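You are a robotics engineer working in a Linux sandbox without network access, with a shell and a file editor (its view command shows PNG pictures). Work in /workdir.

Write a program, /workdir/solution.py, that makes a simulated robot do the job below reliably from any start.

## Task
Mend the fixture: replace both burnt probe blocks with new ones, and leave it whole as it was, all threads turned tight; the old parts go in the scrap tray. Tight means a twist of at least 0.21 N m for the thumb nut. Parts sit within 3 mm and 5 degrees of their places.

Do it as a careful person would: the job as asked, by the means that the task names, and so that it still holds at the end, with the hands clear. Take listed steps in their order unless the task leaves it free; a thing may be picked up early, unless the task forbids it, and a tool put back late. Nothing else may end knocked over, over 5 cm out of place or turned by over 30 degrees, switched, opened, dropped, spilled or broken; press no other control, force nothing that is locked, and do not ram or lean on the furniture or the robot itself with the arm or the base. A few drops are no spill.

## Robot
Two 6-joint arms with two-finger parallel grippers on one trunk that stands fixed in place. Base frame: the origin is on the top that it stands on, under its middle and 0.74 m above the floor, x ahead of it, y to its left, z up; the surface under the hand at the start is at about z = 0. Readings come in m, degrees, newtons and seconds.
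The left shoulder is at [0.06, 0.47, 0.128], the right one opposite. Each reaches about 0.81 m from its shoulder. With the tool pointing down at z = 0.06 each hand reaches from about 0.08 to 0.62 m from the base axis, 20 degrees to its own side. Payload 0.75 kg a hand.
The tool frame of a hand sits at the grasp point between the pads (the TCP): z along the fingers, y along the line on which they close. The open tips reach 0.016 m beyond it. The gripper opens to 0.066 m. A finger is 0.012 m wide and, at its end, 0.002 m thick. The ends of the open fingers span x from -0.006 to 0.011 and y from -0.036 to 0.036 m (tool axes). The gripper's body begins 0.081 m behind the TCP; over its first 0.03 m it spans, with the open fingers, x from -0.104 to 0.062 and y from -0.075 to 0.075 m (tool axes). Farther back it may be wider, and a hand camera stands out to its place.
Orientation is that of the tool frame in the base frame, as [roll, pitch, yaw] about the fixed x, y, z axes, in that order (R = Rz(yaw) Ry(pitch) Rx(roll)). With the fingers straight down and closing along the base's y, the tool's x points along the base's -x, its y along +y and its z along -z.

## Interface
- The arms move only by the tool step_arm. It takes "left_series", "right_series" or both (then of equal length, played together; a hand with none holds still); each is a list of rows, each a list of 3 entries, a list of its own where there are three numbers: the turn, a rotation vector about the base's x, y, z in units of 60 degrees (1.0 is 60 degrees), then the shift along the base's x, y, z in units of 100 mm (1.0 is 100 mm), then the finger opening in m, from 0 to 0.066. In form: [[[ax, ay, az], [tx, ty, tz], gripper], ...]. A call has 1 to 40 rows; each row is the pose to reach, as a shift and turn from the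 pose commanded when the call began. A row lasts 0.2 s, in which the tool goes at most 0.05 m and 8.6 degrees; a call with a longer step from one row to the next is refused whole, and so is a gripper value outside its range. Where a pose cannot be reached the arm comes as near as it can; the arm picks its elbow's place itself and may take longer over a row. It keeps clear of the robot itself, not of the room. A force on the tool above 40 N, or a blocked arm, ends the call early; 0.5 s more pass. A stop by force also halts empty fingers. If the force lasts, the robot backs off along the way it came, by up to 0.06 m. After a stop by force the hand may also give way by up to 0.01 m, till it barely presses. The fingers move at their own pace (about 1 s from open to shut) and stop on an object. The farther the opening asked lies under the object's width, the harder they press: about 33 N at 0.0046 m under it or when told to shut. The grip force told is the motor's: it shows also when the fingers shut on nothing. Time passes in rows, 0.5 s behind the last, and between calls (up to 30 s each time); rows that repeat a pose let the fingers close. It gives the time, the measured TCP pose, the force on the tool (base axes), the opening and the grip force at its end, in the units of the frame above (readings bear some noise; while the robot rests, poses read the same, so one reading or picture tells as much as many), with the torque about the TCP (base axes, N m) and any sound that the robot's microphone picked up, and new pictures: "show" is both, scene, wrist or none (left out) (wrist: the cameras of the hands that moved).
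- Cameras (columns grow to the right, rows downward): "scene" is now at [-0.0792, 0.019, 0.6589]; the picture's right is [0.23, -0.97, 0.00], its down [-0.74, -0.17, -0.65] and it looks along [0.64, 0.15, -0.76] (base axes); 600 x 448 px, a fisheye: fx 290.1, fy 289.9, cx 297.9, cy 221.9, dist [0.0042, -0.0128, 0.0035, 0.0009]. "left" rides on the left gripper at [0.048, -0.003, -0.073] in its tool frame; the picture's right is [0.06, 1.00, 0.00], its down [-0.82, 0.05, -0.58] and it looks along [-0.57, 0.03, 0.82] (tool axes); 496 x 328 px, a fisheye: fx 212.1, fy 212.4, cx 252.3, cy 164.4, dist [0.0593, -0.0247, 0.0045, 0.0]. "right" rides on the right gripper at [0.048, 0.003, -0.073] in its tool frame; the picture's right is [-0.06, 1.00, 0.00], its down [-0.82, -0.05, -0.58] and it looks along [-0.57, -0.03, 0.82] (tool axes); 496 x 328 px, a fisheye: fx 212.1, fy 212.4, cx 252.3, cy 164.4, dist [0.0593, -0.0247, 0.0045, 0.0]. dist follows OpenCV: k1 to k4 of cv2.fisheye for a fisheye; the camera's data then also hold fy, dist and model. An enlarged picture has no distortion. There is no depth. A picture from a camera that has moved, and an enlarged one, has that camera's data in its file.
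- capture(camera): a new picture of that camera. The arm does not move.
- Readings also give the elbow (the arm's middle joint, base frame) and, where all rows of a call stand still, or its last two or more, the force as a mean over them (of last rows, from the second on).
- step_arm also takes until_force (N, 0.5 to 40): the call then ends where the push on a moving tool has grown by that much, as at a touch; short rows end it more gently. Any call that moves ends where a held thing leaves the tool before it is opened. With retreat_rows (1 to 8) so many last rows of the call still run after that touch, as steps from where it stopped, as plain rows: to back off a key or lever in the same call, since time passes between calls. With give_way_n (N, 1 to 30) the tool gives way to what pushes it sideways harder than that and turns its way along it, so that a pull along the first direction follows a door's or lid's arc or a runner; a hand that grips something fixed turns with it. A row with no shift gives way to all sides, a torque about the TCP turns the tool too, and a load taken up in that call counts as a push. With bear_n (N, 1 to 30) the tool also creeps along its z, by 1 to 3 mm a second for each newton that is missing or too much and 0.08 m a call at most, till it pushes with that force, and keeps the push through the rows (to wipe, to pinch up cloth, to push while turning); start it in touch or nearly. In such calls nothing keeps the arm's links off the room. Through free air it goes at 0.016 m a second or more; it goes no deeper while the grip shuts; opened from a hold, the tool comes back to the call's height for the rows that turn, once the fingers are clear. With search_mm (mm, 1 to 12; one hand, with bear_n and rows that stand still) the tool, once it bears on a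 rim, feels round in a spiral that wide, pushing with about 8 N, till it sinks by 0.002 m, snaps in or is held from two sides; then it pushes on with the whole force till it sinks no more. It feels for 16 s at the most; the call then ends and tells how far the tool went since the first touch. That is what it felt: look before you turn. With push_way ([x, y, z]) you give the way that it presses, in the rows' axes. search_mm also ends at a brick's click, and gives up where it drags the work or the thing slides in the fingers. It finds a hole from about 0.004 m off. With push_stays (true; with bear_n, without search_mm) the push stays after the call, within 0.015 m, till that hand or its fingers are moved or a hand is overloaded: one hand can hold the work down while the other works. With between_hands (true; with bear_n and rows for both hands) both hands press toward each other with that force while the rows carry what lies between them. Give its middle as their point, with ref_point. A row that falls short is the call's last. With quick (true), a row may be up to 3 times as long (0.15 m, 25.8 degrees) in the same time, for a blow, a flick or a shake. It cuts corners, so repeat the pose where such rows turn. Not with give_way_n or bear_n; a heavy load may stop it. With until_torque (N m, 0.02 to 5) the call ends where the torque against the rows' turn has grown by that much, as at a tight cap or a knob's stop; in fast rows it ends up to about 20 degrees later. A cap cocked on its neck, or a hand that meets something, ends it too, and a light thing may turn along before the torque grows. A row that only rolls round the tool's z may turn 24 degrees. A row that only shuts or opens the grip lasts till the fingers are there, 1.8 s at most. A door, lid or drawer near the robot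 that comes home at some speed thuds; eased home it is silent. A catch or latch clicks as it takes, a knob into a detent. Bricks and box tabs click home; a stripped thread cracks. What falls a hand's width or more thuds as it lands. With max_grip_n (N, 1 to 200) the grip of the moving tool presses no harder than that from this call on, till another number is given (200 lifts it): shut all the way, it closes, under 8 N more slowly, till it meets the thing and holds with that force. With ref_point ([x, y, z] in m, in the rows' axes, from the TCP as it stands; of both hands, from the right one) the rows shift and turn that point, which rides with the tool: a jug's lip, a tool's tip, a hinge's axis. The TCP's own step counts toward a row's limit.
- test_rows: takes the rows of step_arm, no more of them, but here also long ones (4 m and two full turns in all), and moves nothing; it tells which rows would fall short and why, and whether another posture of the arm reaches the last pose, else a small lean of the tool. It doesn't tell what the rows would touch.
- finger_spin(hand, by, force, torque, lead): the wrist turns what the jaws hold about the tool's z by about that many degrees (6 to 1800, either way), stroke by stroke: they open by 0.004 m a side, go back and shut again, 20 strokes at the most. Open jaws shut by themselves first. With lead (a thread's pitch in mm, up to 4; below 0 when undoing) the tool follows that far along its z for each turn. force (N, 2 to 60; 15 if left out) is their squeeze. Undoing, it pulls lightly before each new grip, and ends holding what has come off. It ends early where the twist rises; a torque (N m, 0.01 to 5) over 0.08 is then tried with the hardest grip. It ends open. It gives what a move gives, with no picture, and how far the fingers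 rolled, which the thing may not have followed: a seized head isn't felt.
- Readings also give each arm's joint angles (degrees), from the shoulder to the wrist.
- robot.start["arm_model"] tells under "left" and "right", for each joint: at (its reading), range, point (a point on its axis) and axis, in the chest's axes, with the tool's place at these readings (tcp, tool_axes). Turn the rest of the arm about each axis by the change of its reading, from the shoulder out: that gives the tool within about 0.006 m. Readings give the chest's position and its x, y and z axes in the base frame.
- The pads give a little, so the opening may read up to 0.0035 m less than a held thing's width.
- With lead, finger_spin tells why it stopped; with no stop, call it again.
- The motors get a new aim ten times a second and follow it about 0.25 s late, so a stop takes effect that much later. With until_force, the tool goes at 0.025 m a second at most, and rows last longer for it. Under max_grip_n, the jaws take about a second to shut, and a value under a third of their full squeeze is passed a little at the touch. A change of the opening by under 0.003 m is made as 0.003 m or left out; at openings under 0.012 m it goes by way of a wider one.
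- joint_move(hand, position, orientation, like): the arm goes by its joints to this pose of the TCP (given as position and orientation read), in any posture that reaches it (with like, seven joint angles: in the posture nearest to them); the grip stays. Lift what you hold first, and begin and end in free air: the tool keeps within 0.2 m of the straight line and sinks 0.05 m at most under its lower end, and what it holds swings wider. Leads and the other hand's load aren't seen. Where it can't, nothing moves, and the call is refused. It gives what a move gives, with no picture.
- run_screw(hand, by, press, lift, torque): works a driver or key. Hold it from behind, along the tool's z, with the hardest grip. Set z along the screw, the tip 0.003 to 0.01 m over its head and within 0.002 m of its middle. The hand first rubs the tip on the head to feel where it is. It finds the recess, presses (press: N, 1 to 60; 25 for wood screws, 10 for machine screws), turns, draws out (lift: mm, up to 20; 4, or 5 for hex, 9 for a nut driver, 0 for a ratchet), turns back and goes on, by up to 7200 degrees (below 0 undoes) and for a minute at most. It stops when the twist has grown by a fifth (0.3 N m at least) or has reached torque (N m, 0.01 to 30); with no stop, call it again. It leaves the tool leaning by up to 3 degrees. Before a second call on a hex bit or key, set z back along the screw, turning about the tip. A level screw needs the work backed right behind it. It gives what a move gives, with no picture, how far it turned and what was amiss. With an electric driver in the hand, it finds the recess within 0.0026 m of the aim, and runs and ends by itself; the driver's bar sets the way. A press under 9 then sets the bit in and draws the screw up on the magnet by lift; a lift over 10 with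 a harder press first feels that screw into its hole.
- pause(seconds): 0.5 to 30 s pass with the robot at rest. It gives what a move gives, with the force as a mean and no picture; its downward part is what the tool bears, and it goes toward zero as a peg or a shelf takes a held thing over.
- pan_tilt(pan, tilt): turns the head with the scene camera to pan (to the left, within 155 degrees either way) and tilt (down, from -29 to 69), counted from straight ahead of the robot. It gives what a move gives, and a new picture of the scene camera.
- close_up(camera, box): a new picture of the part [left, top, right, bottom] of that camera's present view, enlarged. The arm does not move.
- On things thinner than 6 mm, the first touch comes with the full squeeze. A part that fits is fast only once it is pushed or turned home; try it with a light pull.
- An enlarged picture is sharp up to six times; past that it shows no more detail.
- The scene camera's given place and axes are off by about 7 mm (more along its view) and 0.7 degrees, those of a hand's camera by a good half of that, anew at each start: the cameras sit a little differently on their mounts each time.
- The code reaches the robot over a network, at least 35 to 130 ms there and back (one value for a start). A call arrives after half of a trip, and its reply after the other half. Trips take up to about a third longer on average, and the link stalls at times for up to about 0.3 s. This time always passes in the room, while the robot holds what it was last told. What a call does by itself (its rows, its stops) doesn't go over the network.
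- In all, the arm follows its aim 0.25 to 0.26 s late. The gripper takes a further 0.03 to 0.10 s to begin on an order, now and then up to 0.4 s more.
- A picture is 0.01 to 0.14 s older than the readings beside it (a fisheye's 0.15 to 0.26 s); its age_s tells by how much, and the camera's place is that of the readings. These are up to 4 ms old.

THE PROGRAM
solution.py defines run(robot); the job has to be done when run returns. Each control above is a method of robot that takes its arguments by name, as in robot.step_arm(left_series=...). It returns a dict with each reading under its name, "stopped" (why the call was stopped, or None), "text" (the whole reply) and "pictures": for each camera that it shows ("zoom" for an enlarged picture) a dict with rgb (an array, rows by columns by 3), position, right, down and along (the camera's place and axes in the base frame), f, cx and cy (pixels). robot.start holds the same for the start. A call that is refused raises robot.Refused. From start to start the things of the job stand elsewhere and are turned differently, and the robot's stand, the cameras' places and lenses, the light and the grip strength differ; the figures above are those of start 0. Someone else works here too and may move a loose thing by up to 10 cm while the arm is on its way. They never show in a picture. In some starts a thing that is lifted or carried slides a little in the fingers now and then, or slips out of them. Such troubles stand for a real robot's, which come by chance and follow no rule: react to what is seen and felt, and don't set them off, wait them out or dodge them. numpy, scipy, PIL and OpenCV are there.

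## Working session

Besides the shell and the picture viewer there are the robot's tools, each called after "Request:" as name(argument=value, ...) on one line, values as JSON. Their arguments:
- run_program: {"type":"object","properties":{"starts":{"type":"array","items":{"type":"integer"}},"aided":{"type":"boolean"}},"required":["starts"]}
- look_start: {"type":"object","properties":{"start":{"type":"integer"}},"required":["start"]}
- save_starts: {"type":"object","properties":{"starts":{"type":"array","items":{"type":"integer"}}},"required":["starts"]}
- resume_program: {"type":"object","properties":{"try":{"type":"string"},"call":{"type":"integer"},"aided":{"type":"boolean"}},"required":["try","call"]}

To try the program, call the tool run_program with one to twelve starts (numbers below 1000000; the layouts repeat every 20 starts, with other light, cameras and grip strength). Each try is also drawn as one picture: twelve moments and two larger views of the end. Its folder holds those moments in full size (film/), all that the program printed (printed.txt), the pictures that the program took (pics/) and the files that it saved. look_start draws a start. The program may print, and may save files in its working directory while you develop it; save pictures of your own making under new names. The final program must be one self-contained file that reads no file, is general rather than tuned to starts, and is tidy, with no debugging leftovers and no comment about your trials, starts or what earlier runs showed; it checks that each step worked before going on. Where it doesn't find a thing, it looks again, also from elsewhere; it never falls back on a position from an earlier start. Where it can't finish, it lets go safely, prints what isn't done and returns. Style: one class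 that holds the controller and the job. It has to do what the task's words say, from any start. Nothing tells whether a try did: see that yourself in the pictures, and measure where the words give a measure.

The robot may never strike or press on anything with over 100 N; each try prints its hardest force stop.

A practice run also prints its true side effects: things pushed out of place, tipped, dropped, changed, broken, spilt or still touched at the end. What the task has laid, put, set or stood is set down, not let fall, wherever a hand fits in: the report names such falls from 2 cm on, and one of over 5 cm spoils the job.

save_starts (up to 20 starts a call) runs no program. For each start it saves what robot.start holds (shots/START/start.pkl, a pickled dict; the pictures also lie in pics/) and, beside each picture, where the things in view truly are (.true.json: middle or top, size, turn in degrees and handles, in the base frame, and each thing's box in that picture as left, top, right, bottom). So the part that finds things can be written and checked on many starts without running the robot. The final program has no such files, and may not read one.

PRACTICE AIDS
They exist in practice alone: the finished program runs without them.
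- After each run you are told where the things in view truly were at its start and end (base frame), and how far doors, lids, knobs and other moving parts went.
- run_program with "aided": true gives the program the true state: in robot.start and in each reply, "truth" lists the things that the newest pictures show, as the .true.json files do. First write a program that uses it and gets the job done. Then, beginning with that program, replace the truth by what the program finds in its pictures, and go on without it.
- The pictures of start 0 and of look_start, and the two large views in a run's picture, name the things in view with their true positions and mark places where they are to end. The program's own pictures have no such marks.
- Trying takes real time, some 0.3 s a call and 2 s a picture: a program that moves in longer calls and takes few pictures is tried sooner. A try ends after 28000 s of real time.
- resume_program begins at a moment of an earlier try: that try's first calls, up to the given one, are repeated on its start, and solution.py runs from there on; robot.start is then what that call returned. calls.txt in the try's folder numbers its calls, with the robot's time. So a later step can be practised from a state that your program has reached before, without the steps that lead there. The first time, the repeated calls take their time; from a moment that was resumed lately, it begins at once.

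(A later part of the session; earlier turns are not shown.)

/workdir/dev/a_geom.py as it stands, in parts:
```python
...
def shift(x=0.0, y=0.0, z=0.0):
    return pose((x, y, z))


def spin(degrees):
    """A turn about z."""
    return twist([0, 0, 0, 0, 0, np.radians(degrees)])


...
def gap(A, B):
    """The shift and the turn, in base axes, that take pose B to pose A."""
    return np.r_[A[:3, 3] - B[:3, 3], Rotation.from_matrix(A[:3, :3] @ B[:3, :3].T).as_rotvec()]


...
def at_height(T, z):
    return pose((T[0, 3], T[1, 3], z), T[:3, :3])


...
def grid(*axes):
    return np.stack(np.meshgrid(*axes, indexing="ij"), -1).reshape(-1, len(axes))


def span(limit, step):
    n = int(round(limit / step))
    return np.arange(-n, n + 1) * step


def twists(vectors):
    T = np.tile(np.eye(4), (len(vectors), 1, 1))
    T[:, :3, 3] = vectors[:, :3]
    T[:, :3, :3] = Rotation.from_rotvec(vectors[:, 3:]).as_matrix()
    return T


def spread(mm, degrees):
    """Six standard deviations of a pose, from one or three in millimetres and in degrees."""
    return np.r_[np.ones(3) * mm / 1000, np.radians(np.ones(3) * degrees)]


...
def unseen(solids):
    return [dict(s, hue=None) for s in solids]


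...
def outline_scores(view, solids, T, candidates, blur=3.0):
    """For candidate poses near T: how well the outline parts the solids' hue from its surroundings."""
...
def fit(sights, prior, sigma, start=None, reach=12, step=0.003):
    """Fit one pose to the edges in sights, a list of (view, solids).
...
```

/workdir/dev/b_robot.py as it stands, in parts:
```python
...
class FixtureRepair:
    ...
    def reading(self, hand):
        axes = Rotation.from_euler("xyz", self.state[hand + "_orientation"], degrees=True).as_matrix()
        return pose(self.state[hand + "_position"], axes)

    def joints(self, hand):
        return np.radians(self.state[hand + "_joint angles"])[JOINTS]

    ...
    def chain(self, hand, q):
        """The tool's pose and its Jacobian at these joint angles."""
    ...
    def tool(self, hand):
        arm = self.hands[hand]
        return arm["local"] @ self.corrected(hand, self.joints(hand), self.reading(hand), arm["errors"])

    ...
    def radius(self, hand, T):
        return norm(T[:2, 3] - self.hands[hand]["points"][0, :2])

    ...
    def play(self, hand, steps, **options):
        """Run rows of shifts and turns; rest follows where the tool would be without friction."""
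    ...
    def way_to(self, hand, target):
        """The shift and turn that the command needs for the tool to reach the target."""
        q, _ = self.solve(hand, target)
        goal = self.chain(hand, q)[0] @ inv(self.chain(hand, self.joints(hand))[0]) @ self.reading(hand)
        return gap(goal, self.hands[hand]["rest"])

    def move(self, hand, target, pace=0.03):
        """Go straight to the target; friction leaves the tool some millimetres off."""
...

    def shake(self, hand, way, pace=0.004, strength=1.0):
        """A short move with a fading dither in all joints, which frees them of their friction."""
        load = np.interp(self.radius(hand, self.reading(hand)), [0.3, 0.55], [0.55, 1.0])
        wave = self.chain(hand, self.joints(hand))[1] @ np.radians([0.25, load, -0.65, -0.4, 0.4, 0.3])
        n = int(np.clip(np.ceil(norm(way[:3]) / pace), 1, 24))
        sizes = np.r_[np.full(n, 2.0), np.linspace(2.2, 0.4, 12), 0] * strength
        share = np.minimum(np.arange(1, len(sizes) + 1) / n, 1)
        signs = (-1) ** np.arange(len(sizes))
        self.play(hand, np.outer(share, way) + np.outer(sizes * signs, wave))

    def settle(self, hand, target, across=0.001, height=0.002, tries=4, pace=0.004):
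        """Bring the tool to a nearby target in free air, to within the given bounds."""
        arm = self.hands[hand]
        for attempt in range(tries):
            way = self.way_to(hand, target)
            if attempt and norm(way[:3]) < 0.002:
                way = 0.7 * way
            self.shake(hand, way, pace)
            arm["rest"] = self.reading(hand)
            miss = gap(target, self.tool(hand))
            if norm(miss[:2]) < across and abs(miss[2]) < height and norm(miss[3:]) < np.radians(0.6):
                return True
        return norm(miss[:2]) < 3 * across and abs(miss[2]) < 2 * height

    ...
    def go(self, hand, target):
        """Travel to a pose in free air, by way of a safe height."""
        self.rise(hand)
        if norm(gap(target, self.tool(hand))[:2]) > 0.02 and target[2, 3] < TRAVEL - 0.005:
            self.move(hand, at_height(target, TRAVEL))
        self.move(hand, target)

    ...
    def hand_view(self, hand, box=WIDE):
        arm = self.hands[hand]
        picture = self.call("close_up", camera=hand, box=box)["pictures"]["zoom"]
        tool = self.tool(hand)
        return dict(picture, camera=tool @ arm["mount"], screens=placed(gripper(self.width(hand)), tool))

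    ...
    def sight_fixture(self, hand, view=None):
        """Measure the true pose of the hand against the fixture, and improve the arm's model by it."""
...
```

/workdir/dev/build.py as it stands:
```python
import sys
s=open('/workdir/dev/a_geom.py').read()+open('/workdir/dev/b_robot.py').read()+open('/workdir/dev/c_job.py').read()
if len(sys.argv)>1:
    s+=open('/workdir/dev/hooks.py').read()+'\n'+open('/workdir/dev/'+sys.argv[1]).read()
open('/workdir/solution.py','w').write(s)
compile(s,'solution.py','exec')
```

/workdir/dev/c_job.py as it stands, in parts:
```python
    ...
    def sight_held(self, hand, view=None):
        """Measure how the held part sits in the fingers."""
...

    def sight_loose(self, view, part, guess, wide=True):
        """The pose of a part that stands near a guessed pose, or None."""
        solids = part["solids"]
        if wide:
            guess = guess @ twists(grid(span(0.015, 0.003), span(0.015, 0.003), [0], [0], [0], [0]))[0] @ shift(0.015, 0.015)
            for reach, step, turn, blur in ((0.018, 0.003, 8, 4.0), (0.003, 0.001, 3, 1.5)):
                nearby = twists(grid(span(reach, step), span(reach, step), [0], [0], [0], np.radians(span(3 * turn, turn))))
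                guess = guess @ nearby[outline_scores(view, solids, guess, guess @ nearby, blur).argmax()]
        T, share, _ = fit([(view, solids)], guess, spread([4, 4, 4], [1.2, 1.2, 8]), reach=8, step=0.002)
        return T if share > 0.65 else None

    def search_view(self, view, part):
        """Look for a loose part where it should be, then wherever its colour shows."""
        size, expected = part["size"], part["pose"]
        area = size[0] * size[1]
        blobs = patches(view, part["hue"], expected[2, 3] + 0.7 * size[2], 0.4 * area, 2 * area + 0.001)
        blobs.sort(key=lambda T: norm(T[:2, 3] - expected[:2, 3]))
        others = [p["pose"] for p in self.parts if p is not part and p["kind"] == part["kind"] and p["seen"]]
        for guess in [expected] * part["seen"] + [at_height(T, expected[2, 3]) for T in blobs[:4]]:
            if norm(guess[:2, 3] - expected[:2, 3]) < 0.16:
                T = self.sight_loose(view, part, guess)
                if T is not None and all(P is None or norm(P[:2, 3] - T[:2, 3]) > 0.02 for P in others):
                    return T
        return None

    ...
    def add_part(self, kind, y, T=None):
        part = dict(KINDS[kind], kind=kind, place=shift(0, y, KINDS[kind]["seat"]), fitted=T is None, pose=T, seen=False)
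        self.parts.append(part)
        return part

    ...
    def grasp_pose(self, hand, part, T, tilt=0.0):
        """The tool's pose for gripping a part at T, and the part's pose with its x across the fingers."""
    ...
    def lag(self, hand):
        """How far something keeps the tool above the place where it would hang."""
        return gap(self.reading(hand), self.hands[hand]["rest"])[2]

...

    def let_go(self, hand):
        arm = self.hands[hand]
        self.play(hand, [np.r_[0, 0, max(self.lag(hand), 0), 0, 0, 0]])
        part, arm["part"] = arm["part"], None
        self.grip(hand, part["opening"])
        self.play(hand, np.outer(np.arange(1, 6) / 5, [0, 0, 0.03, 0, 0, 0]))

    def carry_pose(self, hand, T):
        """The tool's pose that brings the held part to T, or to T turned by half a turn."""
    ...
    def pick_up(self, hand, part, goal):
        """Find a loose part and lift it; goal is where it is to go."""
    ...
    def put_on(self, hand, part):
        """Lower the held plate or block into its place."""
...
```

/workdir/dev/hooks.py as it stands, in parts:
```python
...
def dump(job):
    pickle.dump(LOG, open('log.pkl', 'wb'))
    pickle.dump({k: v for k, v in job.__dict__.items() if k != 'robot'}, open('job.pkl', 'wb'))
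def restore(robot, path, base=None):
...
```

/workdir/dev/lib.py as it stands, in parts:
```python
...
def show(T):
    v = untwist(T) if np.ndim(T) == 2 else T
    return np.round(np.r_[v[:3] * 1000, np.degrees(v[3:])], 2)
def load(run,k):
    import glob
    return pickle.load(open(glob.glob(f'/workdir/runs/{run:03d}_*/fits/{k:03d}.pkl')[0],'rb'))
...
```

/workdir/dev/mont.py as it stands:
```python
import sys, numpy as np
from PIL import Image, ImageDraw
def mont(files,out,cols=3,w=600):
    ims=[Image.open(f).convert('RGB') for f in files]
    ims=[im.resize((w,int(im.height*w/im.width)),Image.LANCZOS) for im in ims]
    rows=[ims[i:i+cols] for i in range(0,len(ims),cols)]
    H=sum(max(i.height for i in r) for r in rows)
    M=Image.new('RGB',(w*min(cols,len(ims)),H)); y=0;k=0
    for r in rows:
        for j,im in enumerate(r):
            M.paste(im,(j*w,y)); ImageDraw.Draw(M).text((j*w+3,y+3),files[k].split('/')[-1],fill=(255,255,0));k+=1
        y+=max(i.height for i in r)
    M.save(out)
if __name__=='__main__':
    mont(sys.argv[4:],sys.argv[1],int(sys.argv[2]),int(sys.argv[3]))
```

View /tmp/m.jpg

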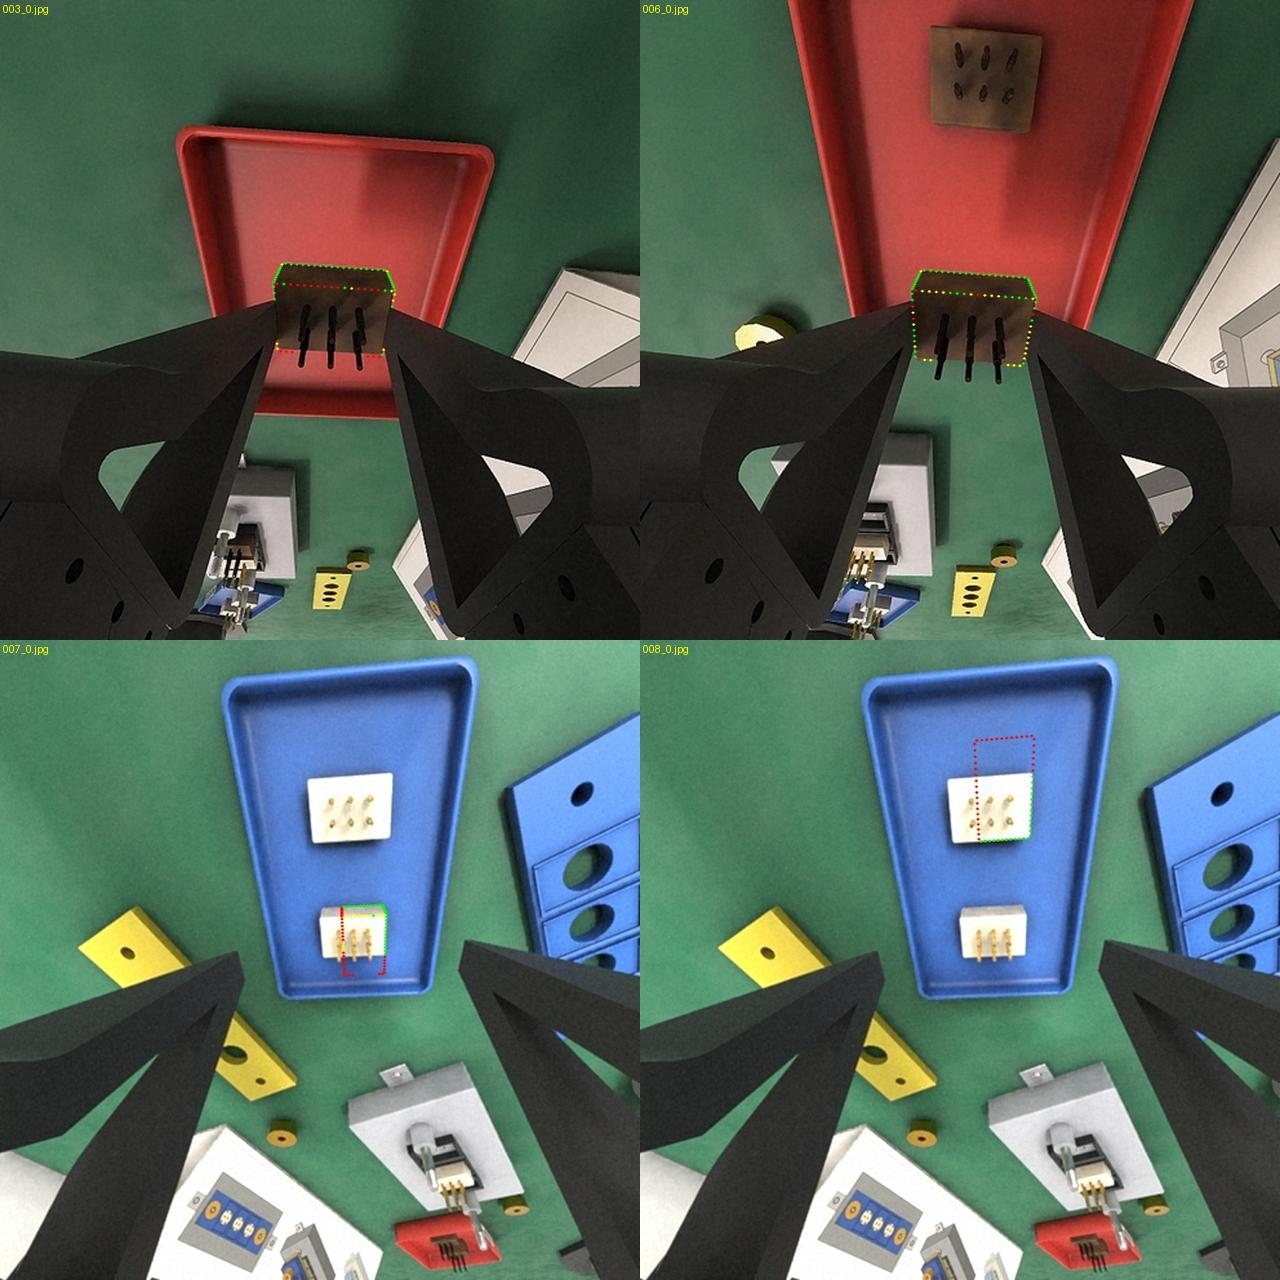

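```bash
cd /workdir && python3 - <<'E'
s=open('/workdir/dev/c_job.py').read()
a=s.index("    def sight_loose("); b=s.index("    def search_view(")
s=s[:a]+'''    def sight_loose(self, view, part, guess, wide=True):
        """The pose of a part that stands near a guessed pose, or None."""
        solids = part["solids"]
        for reach, step, turn, blur in ((0.018, 0.003, 8, 4.0), (0.003, 0.001, 3, 1.5))[not wide:]:
            nearby = twists(grid(span(reach, step), span(reach, step), [0], [0], [0], np.radians(span(3 * turn, turn))))
            guess = guess @ nearby[outline_scores(view, solids, guess, guess @ nearby, blur).argmax()]
        T, share, _ = fit([(view, solids)], guess, spread([4, 4, 4], [1.2, 1.2, 8]), reach=8, step=0.002)
        return T if share > 0.68 else None

'''+s[b:]
s=s.replace('''[at_height(T, expected[2, 3]) for T in blobs[:4]]:''','''[at_height(T, expected[2, 3]) @ spin(a) for T in blobs[:4] for a in turns]:''')
s=s.replace('''        others = [p["pose"] for p in''','''        turns = (90, 0) if size[0] > size[1] else (0,)
        others = [p["pose"] for p in''')
open('/workdir/dev/c_job.py','w').write(s)
E
cat > dev/x6.py <<'E'
def run(robot):
    j=restore(robot,'015_start17/job.pkl'); h='right'; arm=j.hands[h]
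    try:
        n1,n2,nest,guide,b1,b2,mid,new=j.parts; P=new['pose']; j.parts.pop()
        for b in (b2,b1):
            new=j.add_part('block',b['place'][1,3],P)
            j.pick_up(h,new,j.fixture@new['place']); j.put_on(h,new)
        for p in (guide,nest):
            j.pick_up(h,p,j.fixture@p['place']); j.put_on(h,p)
        j.pick_up(h,n1,j.fixture)
    finally: dump(j)
E
python3 dev/build.py x6.py
```

```text
(no output)
```

Request:
resume_program(try="015_start17", call=311)

```text
start 17: the program ran to its end; ended at 1041 s after 146 calls; force stops 0; side effects: pf nut is still touched; picture: runs/016_start17/film.png
truly, at the start (base frame, m): probe block middle [0.194, -0.25, 0.023], turned -117.0 degrees; probe block middle [0.225, 0.0, 0.049], turned -90.0 degrees; probe block middle [0.167, -0.303, 0.023], turned -117.0 degrees; guide plate middle [0.225, 0.0, 0.053], turned -90.0 degrees; nest plate middle [0.225, 0.0, 0.063], turned -90.0 degrees; thumb nut middle [0.225, 0.07, 0.075], turned -90.0 degrees; thumb nut middle [0.225, -0.07, 0.075], turned -90.0 degrees; burnt probe block middle [0.225, 0.034, 0.049], turned -90.0 degrees; burnt probe block middle [0.225, -0.034, 0.049], turned -90.0 degrees; scrap tray inside top [0.305, 0.27, 0.004], turned -90.0 degrees; leaflet middle [0.515, 0.081, 0.133], turned -92.0 degrees; scrap tray middle [0.305, 0.27, 0.013], turned -90.0 degrees; block tray middle [0.18, -0.277, 0.008], turned -117.0 degrees
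truly, at the end (base frame, m): probe block middle [0.225, 0.0, 0.049], turned -90.0 degrees; guide plate middle [0.225, 0.0, 0.053], turned -90.0 degrees; nest plate middle [0.226, -0.001, 0.073], turned -90.0 degrees; thumb nut middle [0.189, 0.186, 0.008], turned -155.0 degrees; thumb nut middle [0.358, -0.096, 0.039], turned 84.0 degrees; burnt probe block middle [0.304, 0.241, 0.023], turned -90.0 degrees; burnt probe block middle [0.302, 0.303, 0.023], turned -91.0 degrees; scrap tray inside top [0.305, 0.27, 0.004], turned -90.0 degrees; leaflet middle [0.515, 0.081, 0.133], turned -92.0 degrees; block tray middle [0.18, -0.277, 0.008], turned -117.0 degrees; scrap tray middle [0.305, 0.27, 0.013], turned -90.0 degrees
settle right n=2 ok=True miss [ 0.08  0.12 -0.06  0.06  0.04  0.14]
  [419] lowered 10.0 [-0.3   0.89 10.01  1.41 -0.51  0.18] t 947.9 q [68.3, 29.8, 0.0, 74.2, 6.4, 74.3, -18.9] w 0.0534 F 33.3 [-0.1, -1.7, 15.0] [-0.52, 0.16, 0.03] lag [-0.1   0.6  15.29  1.32 -0.61  0.18]
   [422] t=955.7 settle right n=2 ok=True miss [-0.29 -0.35 -0.88 -0.01 -0.01  0.13]
  [423] lowered 9.5 [-0.05  1.02  9.51  1.13 -0.62  0.03] t 960.7 q [68.4, 30.0, 0.0, 73.8, 6.2, 74.8, -18.6] w 0.0534 F 33.1 [-1.2, -2.7, 13.8] [-0.35, 0.19, 0.1] lag [-0.02  1.11 14.53  1.21 -0.59  0.06]
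   [426] t=968.4 settle right n=2 ok=True miss [-0.01 -0.14 -0.66 -0.1  -0.01  0.02]
  [427] lowered 9.3 [-0.33  1.06  9.29  1.23 -0.31  0.05] t 973.4 q [68.3, 30.0, 0.0, 73.9, 6.5, 74.7, -18.8] w 0.0534 F 32.8 [-3.5, -8.9, 9.0] [0.27, -0.02, 0.05] lag [-0.2   0.93 14.34  1.28 -0.35  0.  ]
   [429] t=977.6 settle right n=1 ok=True miss [-0.01 -0.22 -0.34  0.    0.19  0.03]
  [430] lowered 9.4 [-0.39  1.17  9.38  1.42 -0.51  0.08] t 982.6 q [68.3, 29.9, 0.0, 74.1, 6.4, 74.4, -18.8] w 0.0534 F 32.8 [-3.0, -5.1, 8.3] [0.18, -0.07, 0.08] lag [-0.96  1.08 14.41  1.34 -0.54  0.05]
   [432] t=986.9 settle right n=1 ok=True miss [-0.05 -0.25 -0.04  0.1  -0.02  0.03]
  [433] lowered 9.0 [ 0.12  0.75  9.04  1.23 -0.61  0.06] t 991.9 q [68.4, 29.9, 0.0, 74.1, 6.2, 74.4, -18.6] w 0.0534 F 33.0 [-2.8, -5.9, 8.2] [0.15, -0.05, 0.05] lag [ 0.33  0.69 14.31  1.16 -0.68  0.09]
   [436] t=999.6 settle right n=2 ok=True miss [ 0.14  0.01 -1.6  -0.19 -0.11  0.02]
  [437] lowered 8.6 [-0.04  0.13  8.56  1.22 -0.3   0.07] t 1004.4 q [68.2, 30.0, 0.0, 74.1, 6.6, 74.6, -18.9] w 0.0534 F 33.2 [-0.3, 0.9, 13.2] [-0.51, 0.03, 0.03] lag [-0.39  0.39 13.88  1.26 -0.32  0.13]
   [439] t=1008.6 settle right n=1 ok=True miss [-0.14 -0.13 -0.63  0.11  0.19 -0.04]
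== [443] t=1012.1 put_on ['right', 'nest plate'] -> None
   [447] fit#27 sight_loose share 1.00 d [ 0.09  0.44 -2.02 -0.01  0.01  0.52]
   [450] t=1026.0 settle right n=2 ok=True miss [ 1.37 -0.04  0.1  -0.13 -0.19  0.02]
   [451] fit#28 sight_loose share 0.93 d [-0.44 -0.06  0.4  -0.03 -0.05 -5.23]
   loose nut [366.51 -96.69  -1.62   0.32  -0.61  10.37]
   [454] t=1037.2 settle right n=3 ok=True miss [ 0.44  0.23  0.29  0.05 -0.06  0.04]
   [457] fit#29 sight_held share 0.94 d [ 0.08 -0.29  0.39 -0.18  0.   -0.91]
   grasp [  -0.     -0.     21.    127.28 -127.28    0.  ] [   0.68   -0.08   20.96 -127.99  125.97   -0.28]
== [457] t=1040.7 pick_up ['right', 'nut'] -> None
```

```bash
cd /workdir && cut -c1-210 runs/016_start17/printed.txt | sed 's/q \[[^]]*\]//' | head -70
```

```text
   [315] fit#1 sight_loose share 1.00 d [-0.24  0.35  0.39 -0.4  -0.06  0.14]
   [318] t=723.6 settle right n=2 ok=True miss [ 0.11 -0.91 -0.62 -0.32 -0.02 -0.06]
   [319] fit#2 sight_loose share 0.98 d [-0.29  0.15  0.01 -0.46 -0.1   0.13]
   loose block [ 203.36 -253.23    4.41   -0.06   -1.21  153.7 ]
   [322] t=734.6 settle right n=3 ok=True miss [-0.13 -0.02 -0.79 -0.1   0.19  0.14]
   [325] fit#3 sight_held share 0.81 d [ 0.02 -0.04 -0.15 -0.29  0.02 -0.04]
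   grasp [   3.7    -0.     25.5   127.28 -127.28    0.  ] [   3.52   -0.02   24.95 -127.01  126.93   -0.78]
== [325] t=738.0 pick_up ['right', 'block'] -> None
   [328] fit#4 sight_held share 0.72 d [-0.04 -0.03  0.08 -0.15  0.   -0.04]
   [328] fit#5 sight_fixture share 1.00 d [ 0.15 -0.    0.33  0.03  0.   -0.05]
   [331] t=752.3 settle right n=2 ok=True miss [-0.58 -0.39 -1.69 -0.17  0.17  0.03]
   [332] fit#6 sight_held share 0.98 d [-0.02  0.12 -0.17  0.73 -0.01  0.05]
   [332] fit#7 sight_fixture share 1.00 d [-0.22  0.06  0.2   0.02  0.02  0.04]
   [336] t=766.5 settle right n=4 ok=True miss [-0.03  0.83  0.75  0.31  0.05  0.24]
  [337] lowered 0.2 [-0.78  0.28  0.23  0.6  -0.4   0.05] t 772.7  w 0.0348 F 33.1 [-0.4, 0.0, 1.4] [0.0, 0.02, -0.03] lag [-0.28  0.13  4.6   0.48 -0.46 -0.01]
== [341] t=776.1 put_on ['right', 'block'] -> None
   [345] fit#8 sight_loose share 1.00 d [ 0.13 -0.49  1.55  0.    0.02  0.32]
   [348] t=790.8 settle right n=2 ok=True miss [ 0.78 -0.3   0.35 -0.1  -0.01 -0.2 ]
   [349] fit#9 sight_loose share 1.00 d [-0.01 -0.71 -1.26 -0.55 -0.07 -0.07]
   loose block [ 176.48 -307.53    4.29   -0.09   -0.75  153.69]
   [350] t=795.2 settle right n=1 ok=True miss [-0.01  0.09 -0.43  0.13  0.06  0.01]
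   [353] fit#10 sight_held share 0.99 d [ 0.02  0.27 -0.02  0.36 -0.01  0.07]
   grasp [   3.7    -0.     25.5   127.28 -127.28    0.  ] [   3.46   -0.02   25.11 -126.87  127.02   -1.05]
== [353] t=798.4 pick_up ['right', 'block'] -> None
   [356] fit#11 sight_held share 0.99 d [-0.07 -0.1  -0.01 -3.04 -0.    0.05]
   [356] fit#12 sight_fixture share 0.99 d [0.01 0.47 0.05 0.04 0.09 0.01]
   [359] t=812.5 settle right n=2 ok=True miss [ 0.13  0.35 -0.82 -0.02 -0.04  0.06]
   [360] fit#13 sight_held share 0.96 d [-0.    0.11 -0.18  3.09 -0.   -0.09]
   [360] fit#14 sight_fixture share 0.95 d [-0.35 -0.42  0.16  0.03  0.12  0.03]
   [363] t=823.1 settle right n=3 ok=True miss [-0.19 -0.31 -1.06  0.04  0.06  0.01]
  [364] lowered -0.3 [-0.22  0.4  -0.32  0.5  -0.31  0.17] t 829.3  w 0.0348 F 33.2 [0.4, 0.6, 4.5] [-0.17, 0.16, 0.05] lag [-0.08  0.33  4.98  0.47 -0.33  0.1 ]
== [368] t=832.8 put_on ['right', 'block'] -> None
   [372] fit#15 sight_loose share 1.00 d [ 0.25 -1.1   1.42 -0.64  0.27  0.27]
   [375] t=846.8 settle right n=2 ok=True miss [ 0.59 -1.24 -0.25 -0.14 -0.08  0.05]
   [376] fit#16 sight_loose share 0.99 d [-0.15  0.36 -0.81  0.16  0.34  0.06]
   loose guide plate [ 337.87 -240.53    0.6    -0.27    0.17   -0.45]
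   [378] t=854.4 settle right n=2 ok=True miss [-0.63  0.31 -0.52  0.02  0.05  0.25]
   [381] fit#17 sight_held share 1.00 d [ 0.09  0.26  0.01  0.24  0.05 -0.2 ]
   grasp [   3.7    -0.     17.5   127.28 -127.28    0.  ] [   3.38   -0.09   17.12  127.4  -126.96    0.37]
== [381] t=858.1 pick_up ['right', 'guide plate'] -> None
   [384] fit#18 sight_held share 1.00 d [-0.01 -0.   -0.   -0.02  0.07 -0.  ]
   [384] fit#19 sight_fixture share 1.00 d [-0.08 -0.04  0.03 -0.07  0.   -0.08]
   [387] t=872.1 settle right n=2 ok=True miss [ 1.04 -0.64 -2.97 -0.38 -0.1  -0.01]
   [388] fit#20 sight_held share 1.00 d [ 0.04  0.07 -0.12  0.58 -0.07  0.04]
   [392] t=886.1 settle right n=4 ok=True miss [-0.25 -0.18 -1.93 -0.18  0.23 -0.06]
  [393] lowered 0.2 [ 0.19  0.28  0.21  0.79 -0.34  0.09] t 893.3  w 0.0492 F 32.8 [1.5, 4.6, 3.6] [-0.42, 0.09, 0.02] lag [-0.21  0.5   5.43  0.72 -0.42  0.12]
== [397] t=896.8 put_on ['right', 'guide plate'] -> None
   [401] fit#21 sight_loose share 0.98 d [-0.57 -0.03  0.54 -0.04  0.09 -0.07]
   [404] t=911.3 settle right n=2 ok=True miss [ 0.14 -0.11  0.15  0.   -0.13 -0.04]
   [405] fit#22 sight_loose share 0.96 d [ 0.04 -1.08  0.55 -0.04 -0.02  0.13]
   loose nest plate [  82.7  -188.71    1.08    0.24   -0.04   -0.16]
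   [406] t=915.7 settle right n=1 ok=True miss [ 0.27 -0.28  0.16  0.01 -0.05 -0.07]
   [409] fit#23 sight_held share 0.92 d [ 0.12  0.14 -0.12 -0.03  0.05 -0.05]
   grasp [   3.7    -0.     17.5   127.28 -127.28    0.  ] [   3.2    -0.12   17.75 -127.22  127.1    -0.2 ]
== [409] t=919.6 pick_up ['right', 'nest plate'] -> None
   [412] fit#24 sight_held share 0.90 d [-0.02 -0.1   0.07 -0.   -0.01  0.04]
   [412] fit#25 sight_fixture share 0.98 d [ 1.03 -0.37 -0.21 -0.01 -0.14 -0.03]
   [415] t=934.2 settle right n=2 ok=True miss [-0.24  0.07  0.29 -0.1  -0.04  0.07]
   [416] fit#26 sight_held share 0.91 d [-0.   -0.    0.02 -0.02 -0.03 -0.05]
   [418] t=941.2 settle right n=2 ok=True miss [ 0.08  0.12 -0.06  0.06  0.04  0.14]
  [419] lowered 10.0 [-0.3   0.89 10.01  1.41 -0.51  0.18] t 947.9  w 0.0534 F 33.3 [-0.1, -1.7, 15.0] [-0.52, 0.16, 0.03] lag [-0.1   0.6  15.29  1.32 -0.61  0.18]
   [422] t=955.7 settle right n=2 ok=True miss [-0.29 -0.35 -0.88 -0.01 -0.01  0.13]
  [423] lowered 9.5 [-0.05  1.02  9.51  1.13 -0.62  0.03] t 960.7  w 0.0534 F 33.1 [-1.2, -2.7, 13.8] [-0.35, 0.19, 0.1] lag [-0.02  1.11 14.53  1.21 -0.59  0.06]
   [426] t=968.4 settle right n=2 ok=True miss [-0.01 -0.14 -0.66 -0.1  -0.01  0.02]
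  [427] lowered 9.3 [-0.33  1.06  9.29  1.23 -0.31  0.05] t 973.4  w 0.0534 F 32.8 [-3.5, -8.9, 9.0] [0.27, -0.02, 0.05] lag [-0.2   0.93 14.34  1.28 -0.35  0.  ]
   [429] t=977.6 settle right n=1 ok=True miss [-0.01 -0.22 -0.34  0.    0.19  0.03]
  [430] lowered 9.4 [-0.39  1.17  9.38  1.42 -0.51  0.08] t 982.6  w 0.0534 F 32.8 [-3.0, -5.1, 8.3] [0.18, -0.07, 0.08] lag [-0.96  1.08 14.41  1.34 -0.54  0.05]
   [432] t=986.9 settle right n=1 ok=True miss [-0.05 -0.25 -0.04  0.1  -0.02  0.03]
  [433] lowered 9.0 [ 0.12  0.75  9.04  1.23 -0.61  0.06] t 991.9  w 0.0534 F 33.0 [-2.8, -5.9, 8.2] [0.15, -0.05, 0.05] lag [ 0.33  0.69 14.31  1.16 -0.68  0.09]
   [436] t=999.6 settle right n=2 ok=True miss [ 0.14  0.01 -1.6  -0.19 -0.11  0.02]
```

```bash
cd /workdir && python3 dev/mont.py /tmp/m.jpg 2 640 runs/016_start17/fits/019_0.jpg runs/016_start17/fits/025_0.jpg runs/016_start17/fits/026_0.jpg runs/016_start17/fits/011_0.jpg; python3 - <<'E'
exec(open('/workdir/dev/lib.py').read())
for k in (19,25):
    sights,prior,sigma,start,reach,step=load(16,k); v,sol=sights[0]
    for name,ss in (('all',sol),('base',sol[:1]+unseen(sol[1:]))):
        T,s,info=fit([(v,ss)],prior,sigma); C=inv(info+np.diag(sigma**-2.)); 
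        print(k,name,s,show(inv(prior)@T),'at z=.067',show(inv(prior@shift(z=.067))@T@shift(z=.067))[:3],show(np.sqrt(np.diag(C))))
E
```

```text
19 all 1.0 [-0.08 -0.04  0.03 -0.07  0.   -0.08] at z=.067 [-0.07  0.04  0.03] [1.25 1.9  1.55 0.5  0.6  0.44]
19 base 1.0 [-0.08 -0.04  0.03 -0.07  0.   -0.08] at z=.067 [-0.07  0.04  0.03] [1.25 1.9  1.55 0.5  0.6  0.44]
25 all 0.9791666666666666 [ 1.03 -0.37 -0.21 -0.01 -0.14 -0.03] at z=.067 [ 0.86 -0.36 -0.21] [0.57 0.48 0.74 0.45 0.22 0.35]
25 base 1.0 [ 0.77  0.   -0.61 -0.01 -0.02 -0.02] at z=.067 [ 0.75  0.02 -0.61] [1.25 2.   1.58 0.5  0.6  0.42]
```

View /tmp/m.jpg

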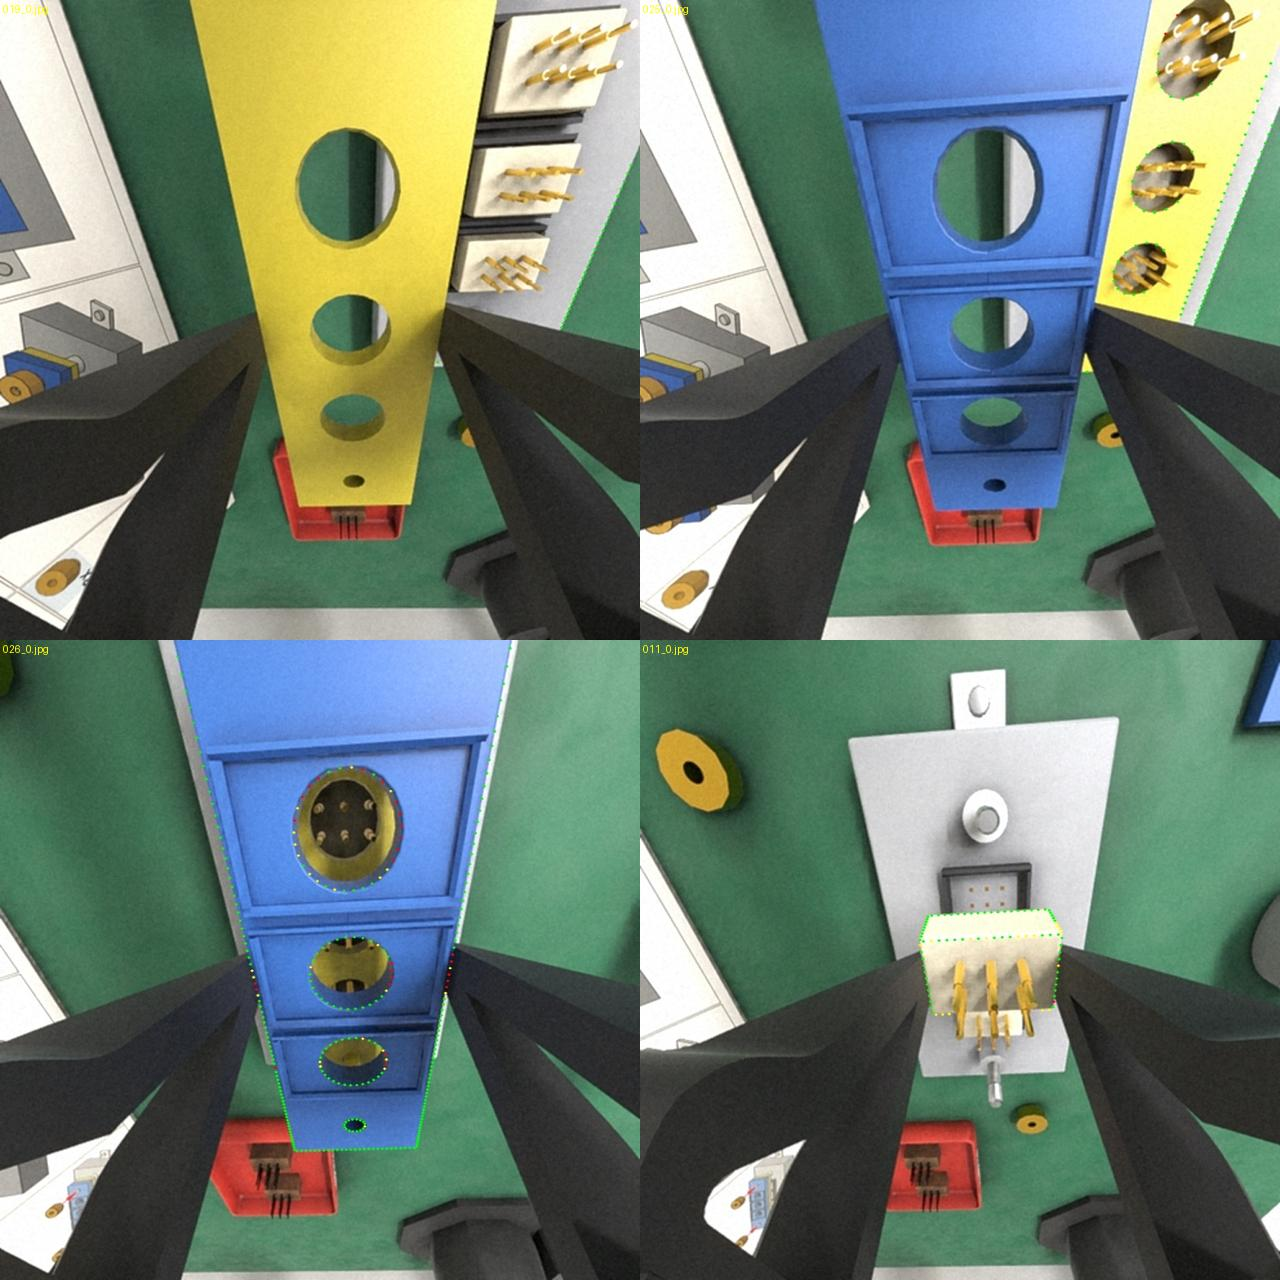

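```bash
cd /workdir && cat > dev/x7.py <<'E'
def star(j,h,size,press,first=0,n=6,per=3):
    arm=j.hands[h]; dz=j.lag(h)-press
    rows=[]
    for k in range(n):
        a=np.radians(first+k*75)
        for s in ([.5,1,1,0,-1,-1] if per==3 else [1,1,-1,-1]):
            rows.append([size*s*np.cos(a),size*s*np.sin(a),dz,0,0,0])
    rows.append([0,0,dz,0,0,0])
    j.play(h,np.array(rows))
def run(robot):
    j=restore(robot,'016_start17/ck/409.pkl'); h='right'; arm=j.hands[h]
    try:
        nest=j.parts[2]; seat=j.fixture@nest['place']
        j.go(h,at_height(j.carry_pose(h,seat),.12))
        above=shift(z=.028)
        j.settle(h,above@j.carry_pose(h,seat),.0015,.003)
        v=j.hand_view(h); j.sight_held(h,v); j.sight_fixture(h,v)
        for bias in ((0,0,0),(1.2,0,0),(-1.2,0,0),(0,1.2,0),(0,-1.2,0),(0,0,1.),(.9,.9,-.5),(-2,0,0),(0,2,0)):
            target=j.carry_pose(h,seat@shift(bias[0]/1000,bias[1]/1000)@spin(bias[2]))
            j.settle(h,above@target,.0005,.002)
            j.shake(h,j.way_to(h,shift(z=.004)@target),.002)
            print('bias',bias,'->',show(gap(j.tool(h),j.carry_pose(h,seat))))
            for k in range(3):
                if gap(j.tool(h),target)[2]<.007: break
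                star(j,h,.003+.001*k,.010,30*k); print('   star',show(gap(j.tool(h),j.carry_pose(h,seat))),'lag %.1f'%(j.lag(h)*1000))
            j.play(h,np.outer(np.arange(1,17)/16,j.way_to(h,shift(z=.012)@above@j.carry_pose(h,seat))))
            j.sight_held(h)
    finally: dump(j)
E
python3 dev/build.py x7.py
```

```text
(no output)
```

Request:
resume_program(try="016_start17", call=409)

```text
start 17: the program ran to its end; ended at 1232 s after 73 calls; force stops 0; side effects: pf nest is still touched; picture: runs/017_start17/film.png
truly, at the start (base frame, m): probe block middle [0.194, -0.25, 0.023], turned -117.0 degrees; probe block middle [0.225, 0.0, 0.049], turned -90.0 degrees; probe block middle [0.167, -0.303, 0.023], turned -117.0 degrees; guide plate middle [0.225, 0.0, 0.053], turned -90.0 degrees; nest plate middle [0.225, 0.0, 0.063], turned -90.0 degrees; thumb nut middle [0.225, 0.07, 0.075], turned -90.0 degrees; thumb nut middle [0.225, -0.07, 0.075], turned -90.0 degrees; burnt probe block middle [0.225, 0.034, 0.049], turned -90.0 degrees; burnt probe block middle [0.225, -0.034, 0.049], turned -90.0 degrees; scrap tray inside top [0.305, 0.27, 0.004], turned -90.0 degrees; leaflet middle [0.515, 0.081, 0.133], turned -92.0 degrees; scrap tray middle [0.305, 0.27, 0.013], turned -90.0 degrees; block tray middle [0.18, -0.277, 0.008], turned -117.0 degrees
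truly, at the end (base frame, m): probe block middle [0.225, 0.034, 0.049], turned -90.0 degrees; probe block middle [0.225, 0.0, 0.049], turned -90.0 degrees; probe block middle [0.225, -0.034, 0.049], turned -90.0 degrees; guide plate middle [0.225, -0.001, 0.053], turned -90.0 degrees; nest plate middle [0.224, -0.001, 0.098], turned -90.0 degrees; thumb nut middle [0.189, 0.186, 0.008], turned -155.0 degrees; thumb nut middle [0.359, -0.094, 0.008], turned 84.0 degrees; burnt probe block middle [0.304, 0.241, 0.023], turned -90.0 degrees; burnt probe block middle [0.302, 0.303, 0.023], turned -91.0 degrees; scrap tray inside top [0.305, 0.27, 0.004], turned -90.0 degrees; leaflet middle [0.515, 0.081, 0.133], turned -92.0 degrees; scrap tray middle [0.305, 0.27, 0.013], turned -90.0 degrees; block tray middle [0.18, -0.277, 0.008], turned -117.0 degrees
bias (1.2, 0, 0) -> [ 0.59  0.03  9.85  0.54 -0.45  0.09]
   star [ 0.33  0.76  9.6   1.13 -0.55  0.18] lag 9.8
   star [ 0.3   0.34  9.12  1.24 -0.65  0.1 ] lag 9.5
   star [-0.55 -0.3   0.84  0.45 -0.31  0.25] lag 1.7
   [429] fit#4 sight_held share 0.94 d [-0.04 -0.06  1.08 -0.88  0.11 -0.1 ]
   [431] t=1002.5 settle right n=2 ok=True miss [ 0.08 -0.48  0.96  0.13 -0.11 -0.06]
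bias (-1.2, 0, 0) -> [-0.99  0.15  6.76  0.47 -0.24 -0.01]
   [434] fit#5 sight_held share 0.95 d [-0.03 -0.68  0.17 -4.77 -0.08 -0.06]
   [438] t=1026.4 settle right n=4 ok=True miss [-0.27 -1.07 -2.08 -0.37  0.07 -0.07]
bias (0, 1.2, 0) -> [ 0.31  0.87  9.7   0.65 -0.07  0.05]
   star [ 0.28  0.82  9.62  1.16 -0.17  0.02] lag 9.9
   star [ 0.27  0.92  9.32  1.35 -0.27  0.04] lag 9.7
   star [ 0.38  0.77  9.05  1.46 -0.37  0.06] lag 9.7
   [444] fit#6 sight_held share 0.94 d [-0.02 -0.53  0.96 -1.51  0.04  0.07]
   [448] t=1074.2 settle right n=4 ok=False miss [ 0.23 -1.66 -0.08 -0.31  0.1   0.16]
bias (0, -1.2, 0) -> [-0.7  -0.33  6.06  0.67 -0.03  0.06]
   [451] fit#7 sight_held share 0.94 d [-0.   -0.13  0.06 -0.99 -0.02 -0.02]
   [452] t=1087.8 settle right n=1 ok=True miss [-0.17  0.21 -0.98 -0.08 -0.02  0.  ]
bias (0, 0, 1.0) -> [-0.38  0.95  9.84  1.   -0.05  0.76]
   star [-0.44  1.16  9.73  1.2  -0.15  0.78] lag 9.9
   star [-0.5   0.65  9.56  1.4  -0.26  0.7 ] lag 9.8
   star [-0.47 -0.11  8.4   1.21 -0.24  0.71] lag 8.8
   [458] fit#8 sight_held share 0.94 d [ 0.01 -0.28  0.79 -0.57 -0.02 -0.09]
   [462] t=1135.8 settle right n=4 ok=True miss [-0.9  -0.59 -0.75 -0.02  0.21  0.17]
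bias (0.9, 0.9, -0.5) -> [ 1.79  0.27 16.38  0.85 -0.17 -0.86]
   star [ 1.77  0.37 16.27  0.76 -0.07 -0.86] lag 9.9
   star [ 1.75  0.37 16.08  1.05 -0.27 -0.85] lag 9.8
   star [ 1.48  0.46 15.45  1.24 -0.36 -0.72] lag 9.4
   [468] fit#9 sight_held share 0.94 d [-0.   -0.11  1.18  4.1   0.05 -0.16]
   [471] t=1180.5 settle right n=3 ok=True miss [-0.36  0.04 -1.43 -0.01  0.02 -0.05]
bias (-2, 0, 0) -> [-0.83 -0.14  5.47  0.22 -0.18  0.04]
   [474] fit#10 sight_held share 0.93 d [-0.01 -0.07  0.15 -0.71  0.07  0.02]
   [476] t=1197.7 settle right n=2 ok=True miss [-0.32  0.13  0.44  0.14  0.09  0.05]
bias (0, 2, 0) -> [ 1.18  5.59 22.69  2.38 -1.01 -0.06]
   star [ 0.97  4.42 22.7   1.39 -0.71 -0.15] lag 10.0
   star [ 0.76  3.25 22.35  1.5  -0.71 -0.21] lag 9.6
   star [-0.1   2.63 22.07  1.28 -0.7  -0.04] lag 9.8
   [482] fit#11 sight_held share 0.94 d [ 0.   -0.13  0.95 -1.36  0.07  0.22]
```

```bash
cd /workdir && cut -c1-150 runs/017_start17/printed.txt | grep -v settle | head -70
```

```text
   [415] fit#1 sight_held share 0.94 d [-0.04  0.45 -6.05 -0.    0.09 -0.06]
   [415] fit#2 sight_fixture share 1.00 d [ 0.26 -0.28 -0.14 -0.   -0.05  0.03]
bias (0, 0, 0) -> [-0.28 -0.28  5.24  0.29  0.05  0.29]
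   [422] fit#3 sight_held share 0.91 d [ 0.04  0.05 -0.18  0.03 -0.07  0.05]
bias (1.2, 0, 0) -> [ 0.59  0.03  9.85  0.54 -0.45  0.09]
   star [ 0.33  0.76  9.6   1.13 -0.55  0.18] lag 9.8
   star [ 0.3   0.34  9.12  1.24 -0.65  0.1 ] lag 9.5
   star [-0.55 -0.3   0.84  0.45 -0.31  0.25] lag 1.7
   [429] fit#4 sight_held share 0.94 d [-0.04 -0.06  1.08 -0.88  0.11 -0.1 ]
bias (-1.2, 0, 0) -> [-0.99  0.15  6.76  0.47 -0.24 -0.01]
   [434] fit#5 sight_held share 0.95 d [-0.03 -0.68  0.17 -4.77 -0.08 -0.06]
bias (0, 1.2, 0) -> [ 0.31  0.87  9.7   0.65 -0.07  0.05]
   star [ 0.28  0.82  9.62  1.16 -0.17  0.02] lag 9.9
   star [ 0.27  0.92  9.32  1.35 -0.27  0.04] lag 9.7
   star [ 0.38  0.77  9.05  1.46 -0.37  0.06] lag 9.7
   [444] fit#6 sight_held share 0.94 d [-0.02 -0.53  0.96 -1.51  0.04  0.07]
bias (0, -1.2, 0) -> [-0.7  -0.33  6.06  0.67 -0.03  0.06]
   [451] fit#7 sight_held share 0.94 d [-0.   -0.13  0.06 -0.99 -0.02 -0.02]
bias (0, 0, 1.0) -> [-0.38  0.95  9.84  1.   -0.05  0.76]
   star [-0.44  1.16  9.73  1.2  -0.15  0.78] lag 9.9
   star [-0.5   0.65  9.56  1.4  -0.26  0.7 ] lag 9.8
   star [-0.47 -0.11  8.4   1.21 -0.24  0.71] lag 8.8
   [458] fit#8 sight_held share 0.94 d [ 0.01 -0.28  0.79 -0.57 -0.02 -0.09]
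bias (0.9, 0.9, -0.5) -> [ 1.79  0.27 16.38  0.85 -0.17 -0.86]
   star [ 1.77  0.37 16.27  0.76 -0.07 -0.86] lag 9.9
   star [ 1.75  0.37 16.08  1.05 -0.27 -0.85] lag 9.8
   star [ 1.48  0.46 15.45  1.24 -0.36 -0.72] lag 9.4
   [468] fit#9 sight_held share 0.94 d [-0.   -0.11  1.18  4.1   0.05 -0.16]
bias (-2, 0, 0) -> [-0.83 -0.14  5.47  0.22 -0.18  0.04]
   [474] fit#10 sight_held share 0.93 d [-0.01 -0.07  0.15 -0.71  0.07  0.02]
bias (0, 2, 0) -> [ 1.18  5.59 22.69  2.38 -1.01 -0.06]
   star [ 0.97  4.42 22.7   1.39 -0.71 -0.15] lag 10.0
   star [ 0.76  3.25 22.35  1.5  -0.71 -0.21] lag 9.6
   star [-0.1   2.63 22.07  1.28 -0.7  -0.04] lag 9.8
   [482] fit#11 sight_held share 0.94 d [ 0.   -0.13  0.95 -1.36  0.07  0.22]
```

```bash
cd /workdir
python3 - <<'E'
s=open('/workdir/dev/b_robot.py').read()
a=s.index("    def shake("); b=s.index("    def settle(")
s=s[:a]+'''    def dither(self, hand, path, sizes):
        """Follow a path while all joints swing to and fro, which frees them of their friction."""
        load = np.interp(self.radius(hand, self.reading(hand)), [0.3, 0.55], [0.55, 1.0])
        wave = self.chain(hand, self.joints(hand))[1] @ np.radians([0.25, load, -0.65, -0.4, 0.4, 0.3])
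        self.play(hand, path + np.outer(sizes * (-1) ** np.arange(len(sizes)), wave))

    def shake(self, hand, way, pace=0.004, fade=12):
        """A short, exact move."""
        n = int(np.clip(np.ceil(norm(way[:3]) / pace), 1, 24))
        sizes = np.r_[np.full(n, 2.0), np.linspace(2.2, 0.4, fade), 0]
        self.dither(hand, np.outer(np.minimum(np.arange(1, len(sizes) + 1) / n, 1), way), sizes)

'''+s[b:]
open('/workdir/dev/b_robot.py','w').write(s)
s=open('/workdir/dev/c_job.py').read()
s=s.replace('''    def let_go(self''','''    def feel(self, hand, size, first):
        """Press lightly and slide to and fro in four directions, till what is held drops into its place."""
        k = np.arange(1, 37)
        angle = np.radians(first + 45 * ((k - 1) // 8))
        swing = size * np.sin(k * np.pi / 4) * (k <= 32)
        path = np.zeros((36, 6))
        path[:, :3] = np.c_[swing * np.cos(angle), swing * np.sin(angle), np.full(36, self.lag(hand) - 0.005)]
        self.dither(hand, path, np.r_[np.full(30, 2.0), np.linspace(2, 0, 6)])

    def let_go(self''')
open('/workdir/dev/c_job.py','w').write(s)
E
cat > dev/x7.py <<'E'
def run(robot):
    j=restore(robot,'017_start17/job.pkl'); h='right'; arm=j.hands[h]
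    try:
        nest=j.parts[2]; seat=j.fixture@nest['place']@shift(-.0004,-.0002)
        above=shift(z=.028)
        for bias in ((1.2,0,0),(-1.2,0,0),(0,1.2,0),(0,-1.2,0),(0,0,1.),(.9,.9,-.5),(-1.5,-1,0),(1.5,-1,0),(1.2,0,0),(0,1.2,0)):
            target=j.carry_pose(h,seat@shift(bias[0]/1000,bias[1]/1000)@spin(bias[2]))
            j.settle(h,above@target,.0005,.002)
            print('bias',bias)
            for k in range(9):
                left=gap(j.tool(h),target)[2]
                if left<.005: break
                if j.lag(h)>.0035: j.feel(h,.003,22*k); tag='feel'
                else: j.shake(h,np.r_[0,0,j.lag(h)-min(left+.005,.009),0,0,0],.002,6); tag='down'
                print('   ',tag,show(gap(j.tool(h),j.carry_pose(h,seat))),'lag %.1f'%(j.lag(h)*1000))
            j.play(h,np.outer(np.arange(1,17)/16,j.way_to(h,shift(z=.012)@above@j.carry_pose(h,seat))))
            j.sight_held(h); print('grasp',show(j.grasp_pose(h,nest,np.eye(4))@arm['grasp']))
    finally: dump(j)
E
python3 dev/build.py x7.py
```

```text
(no output)
```

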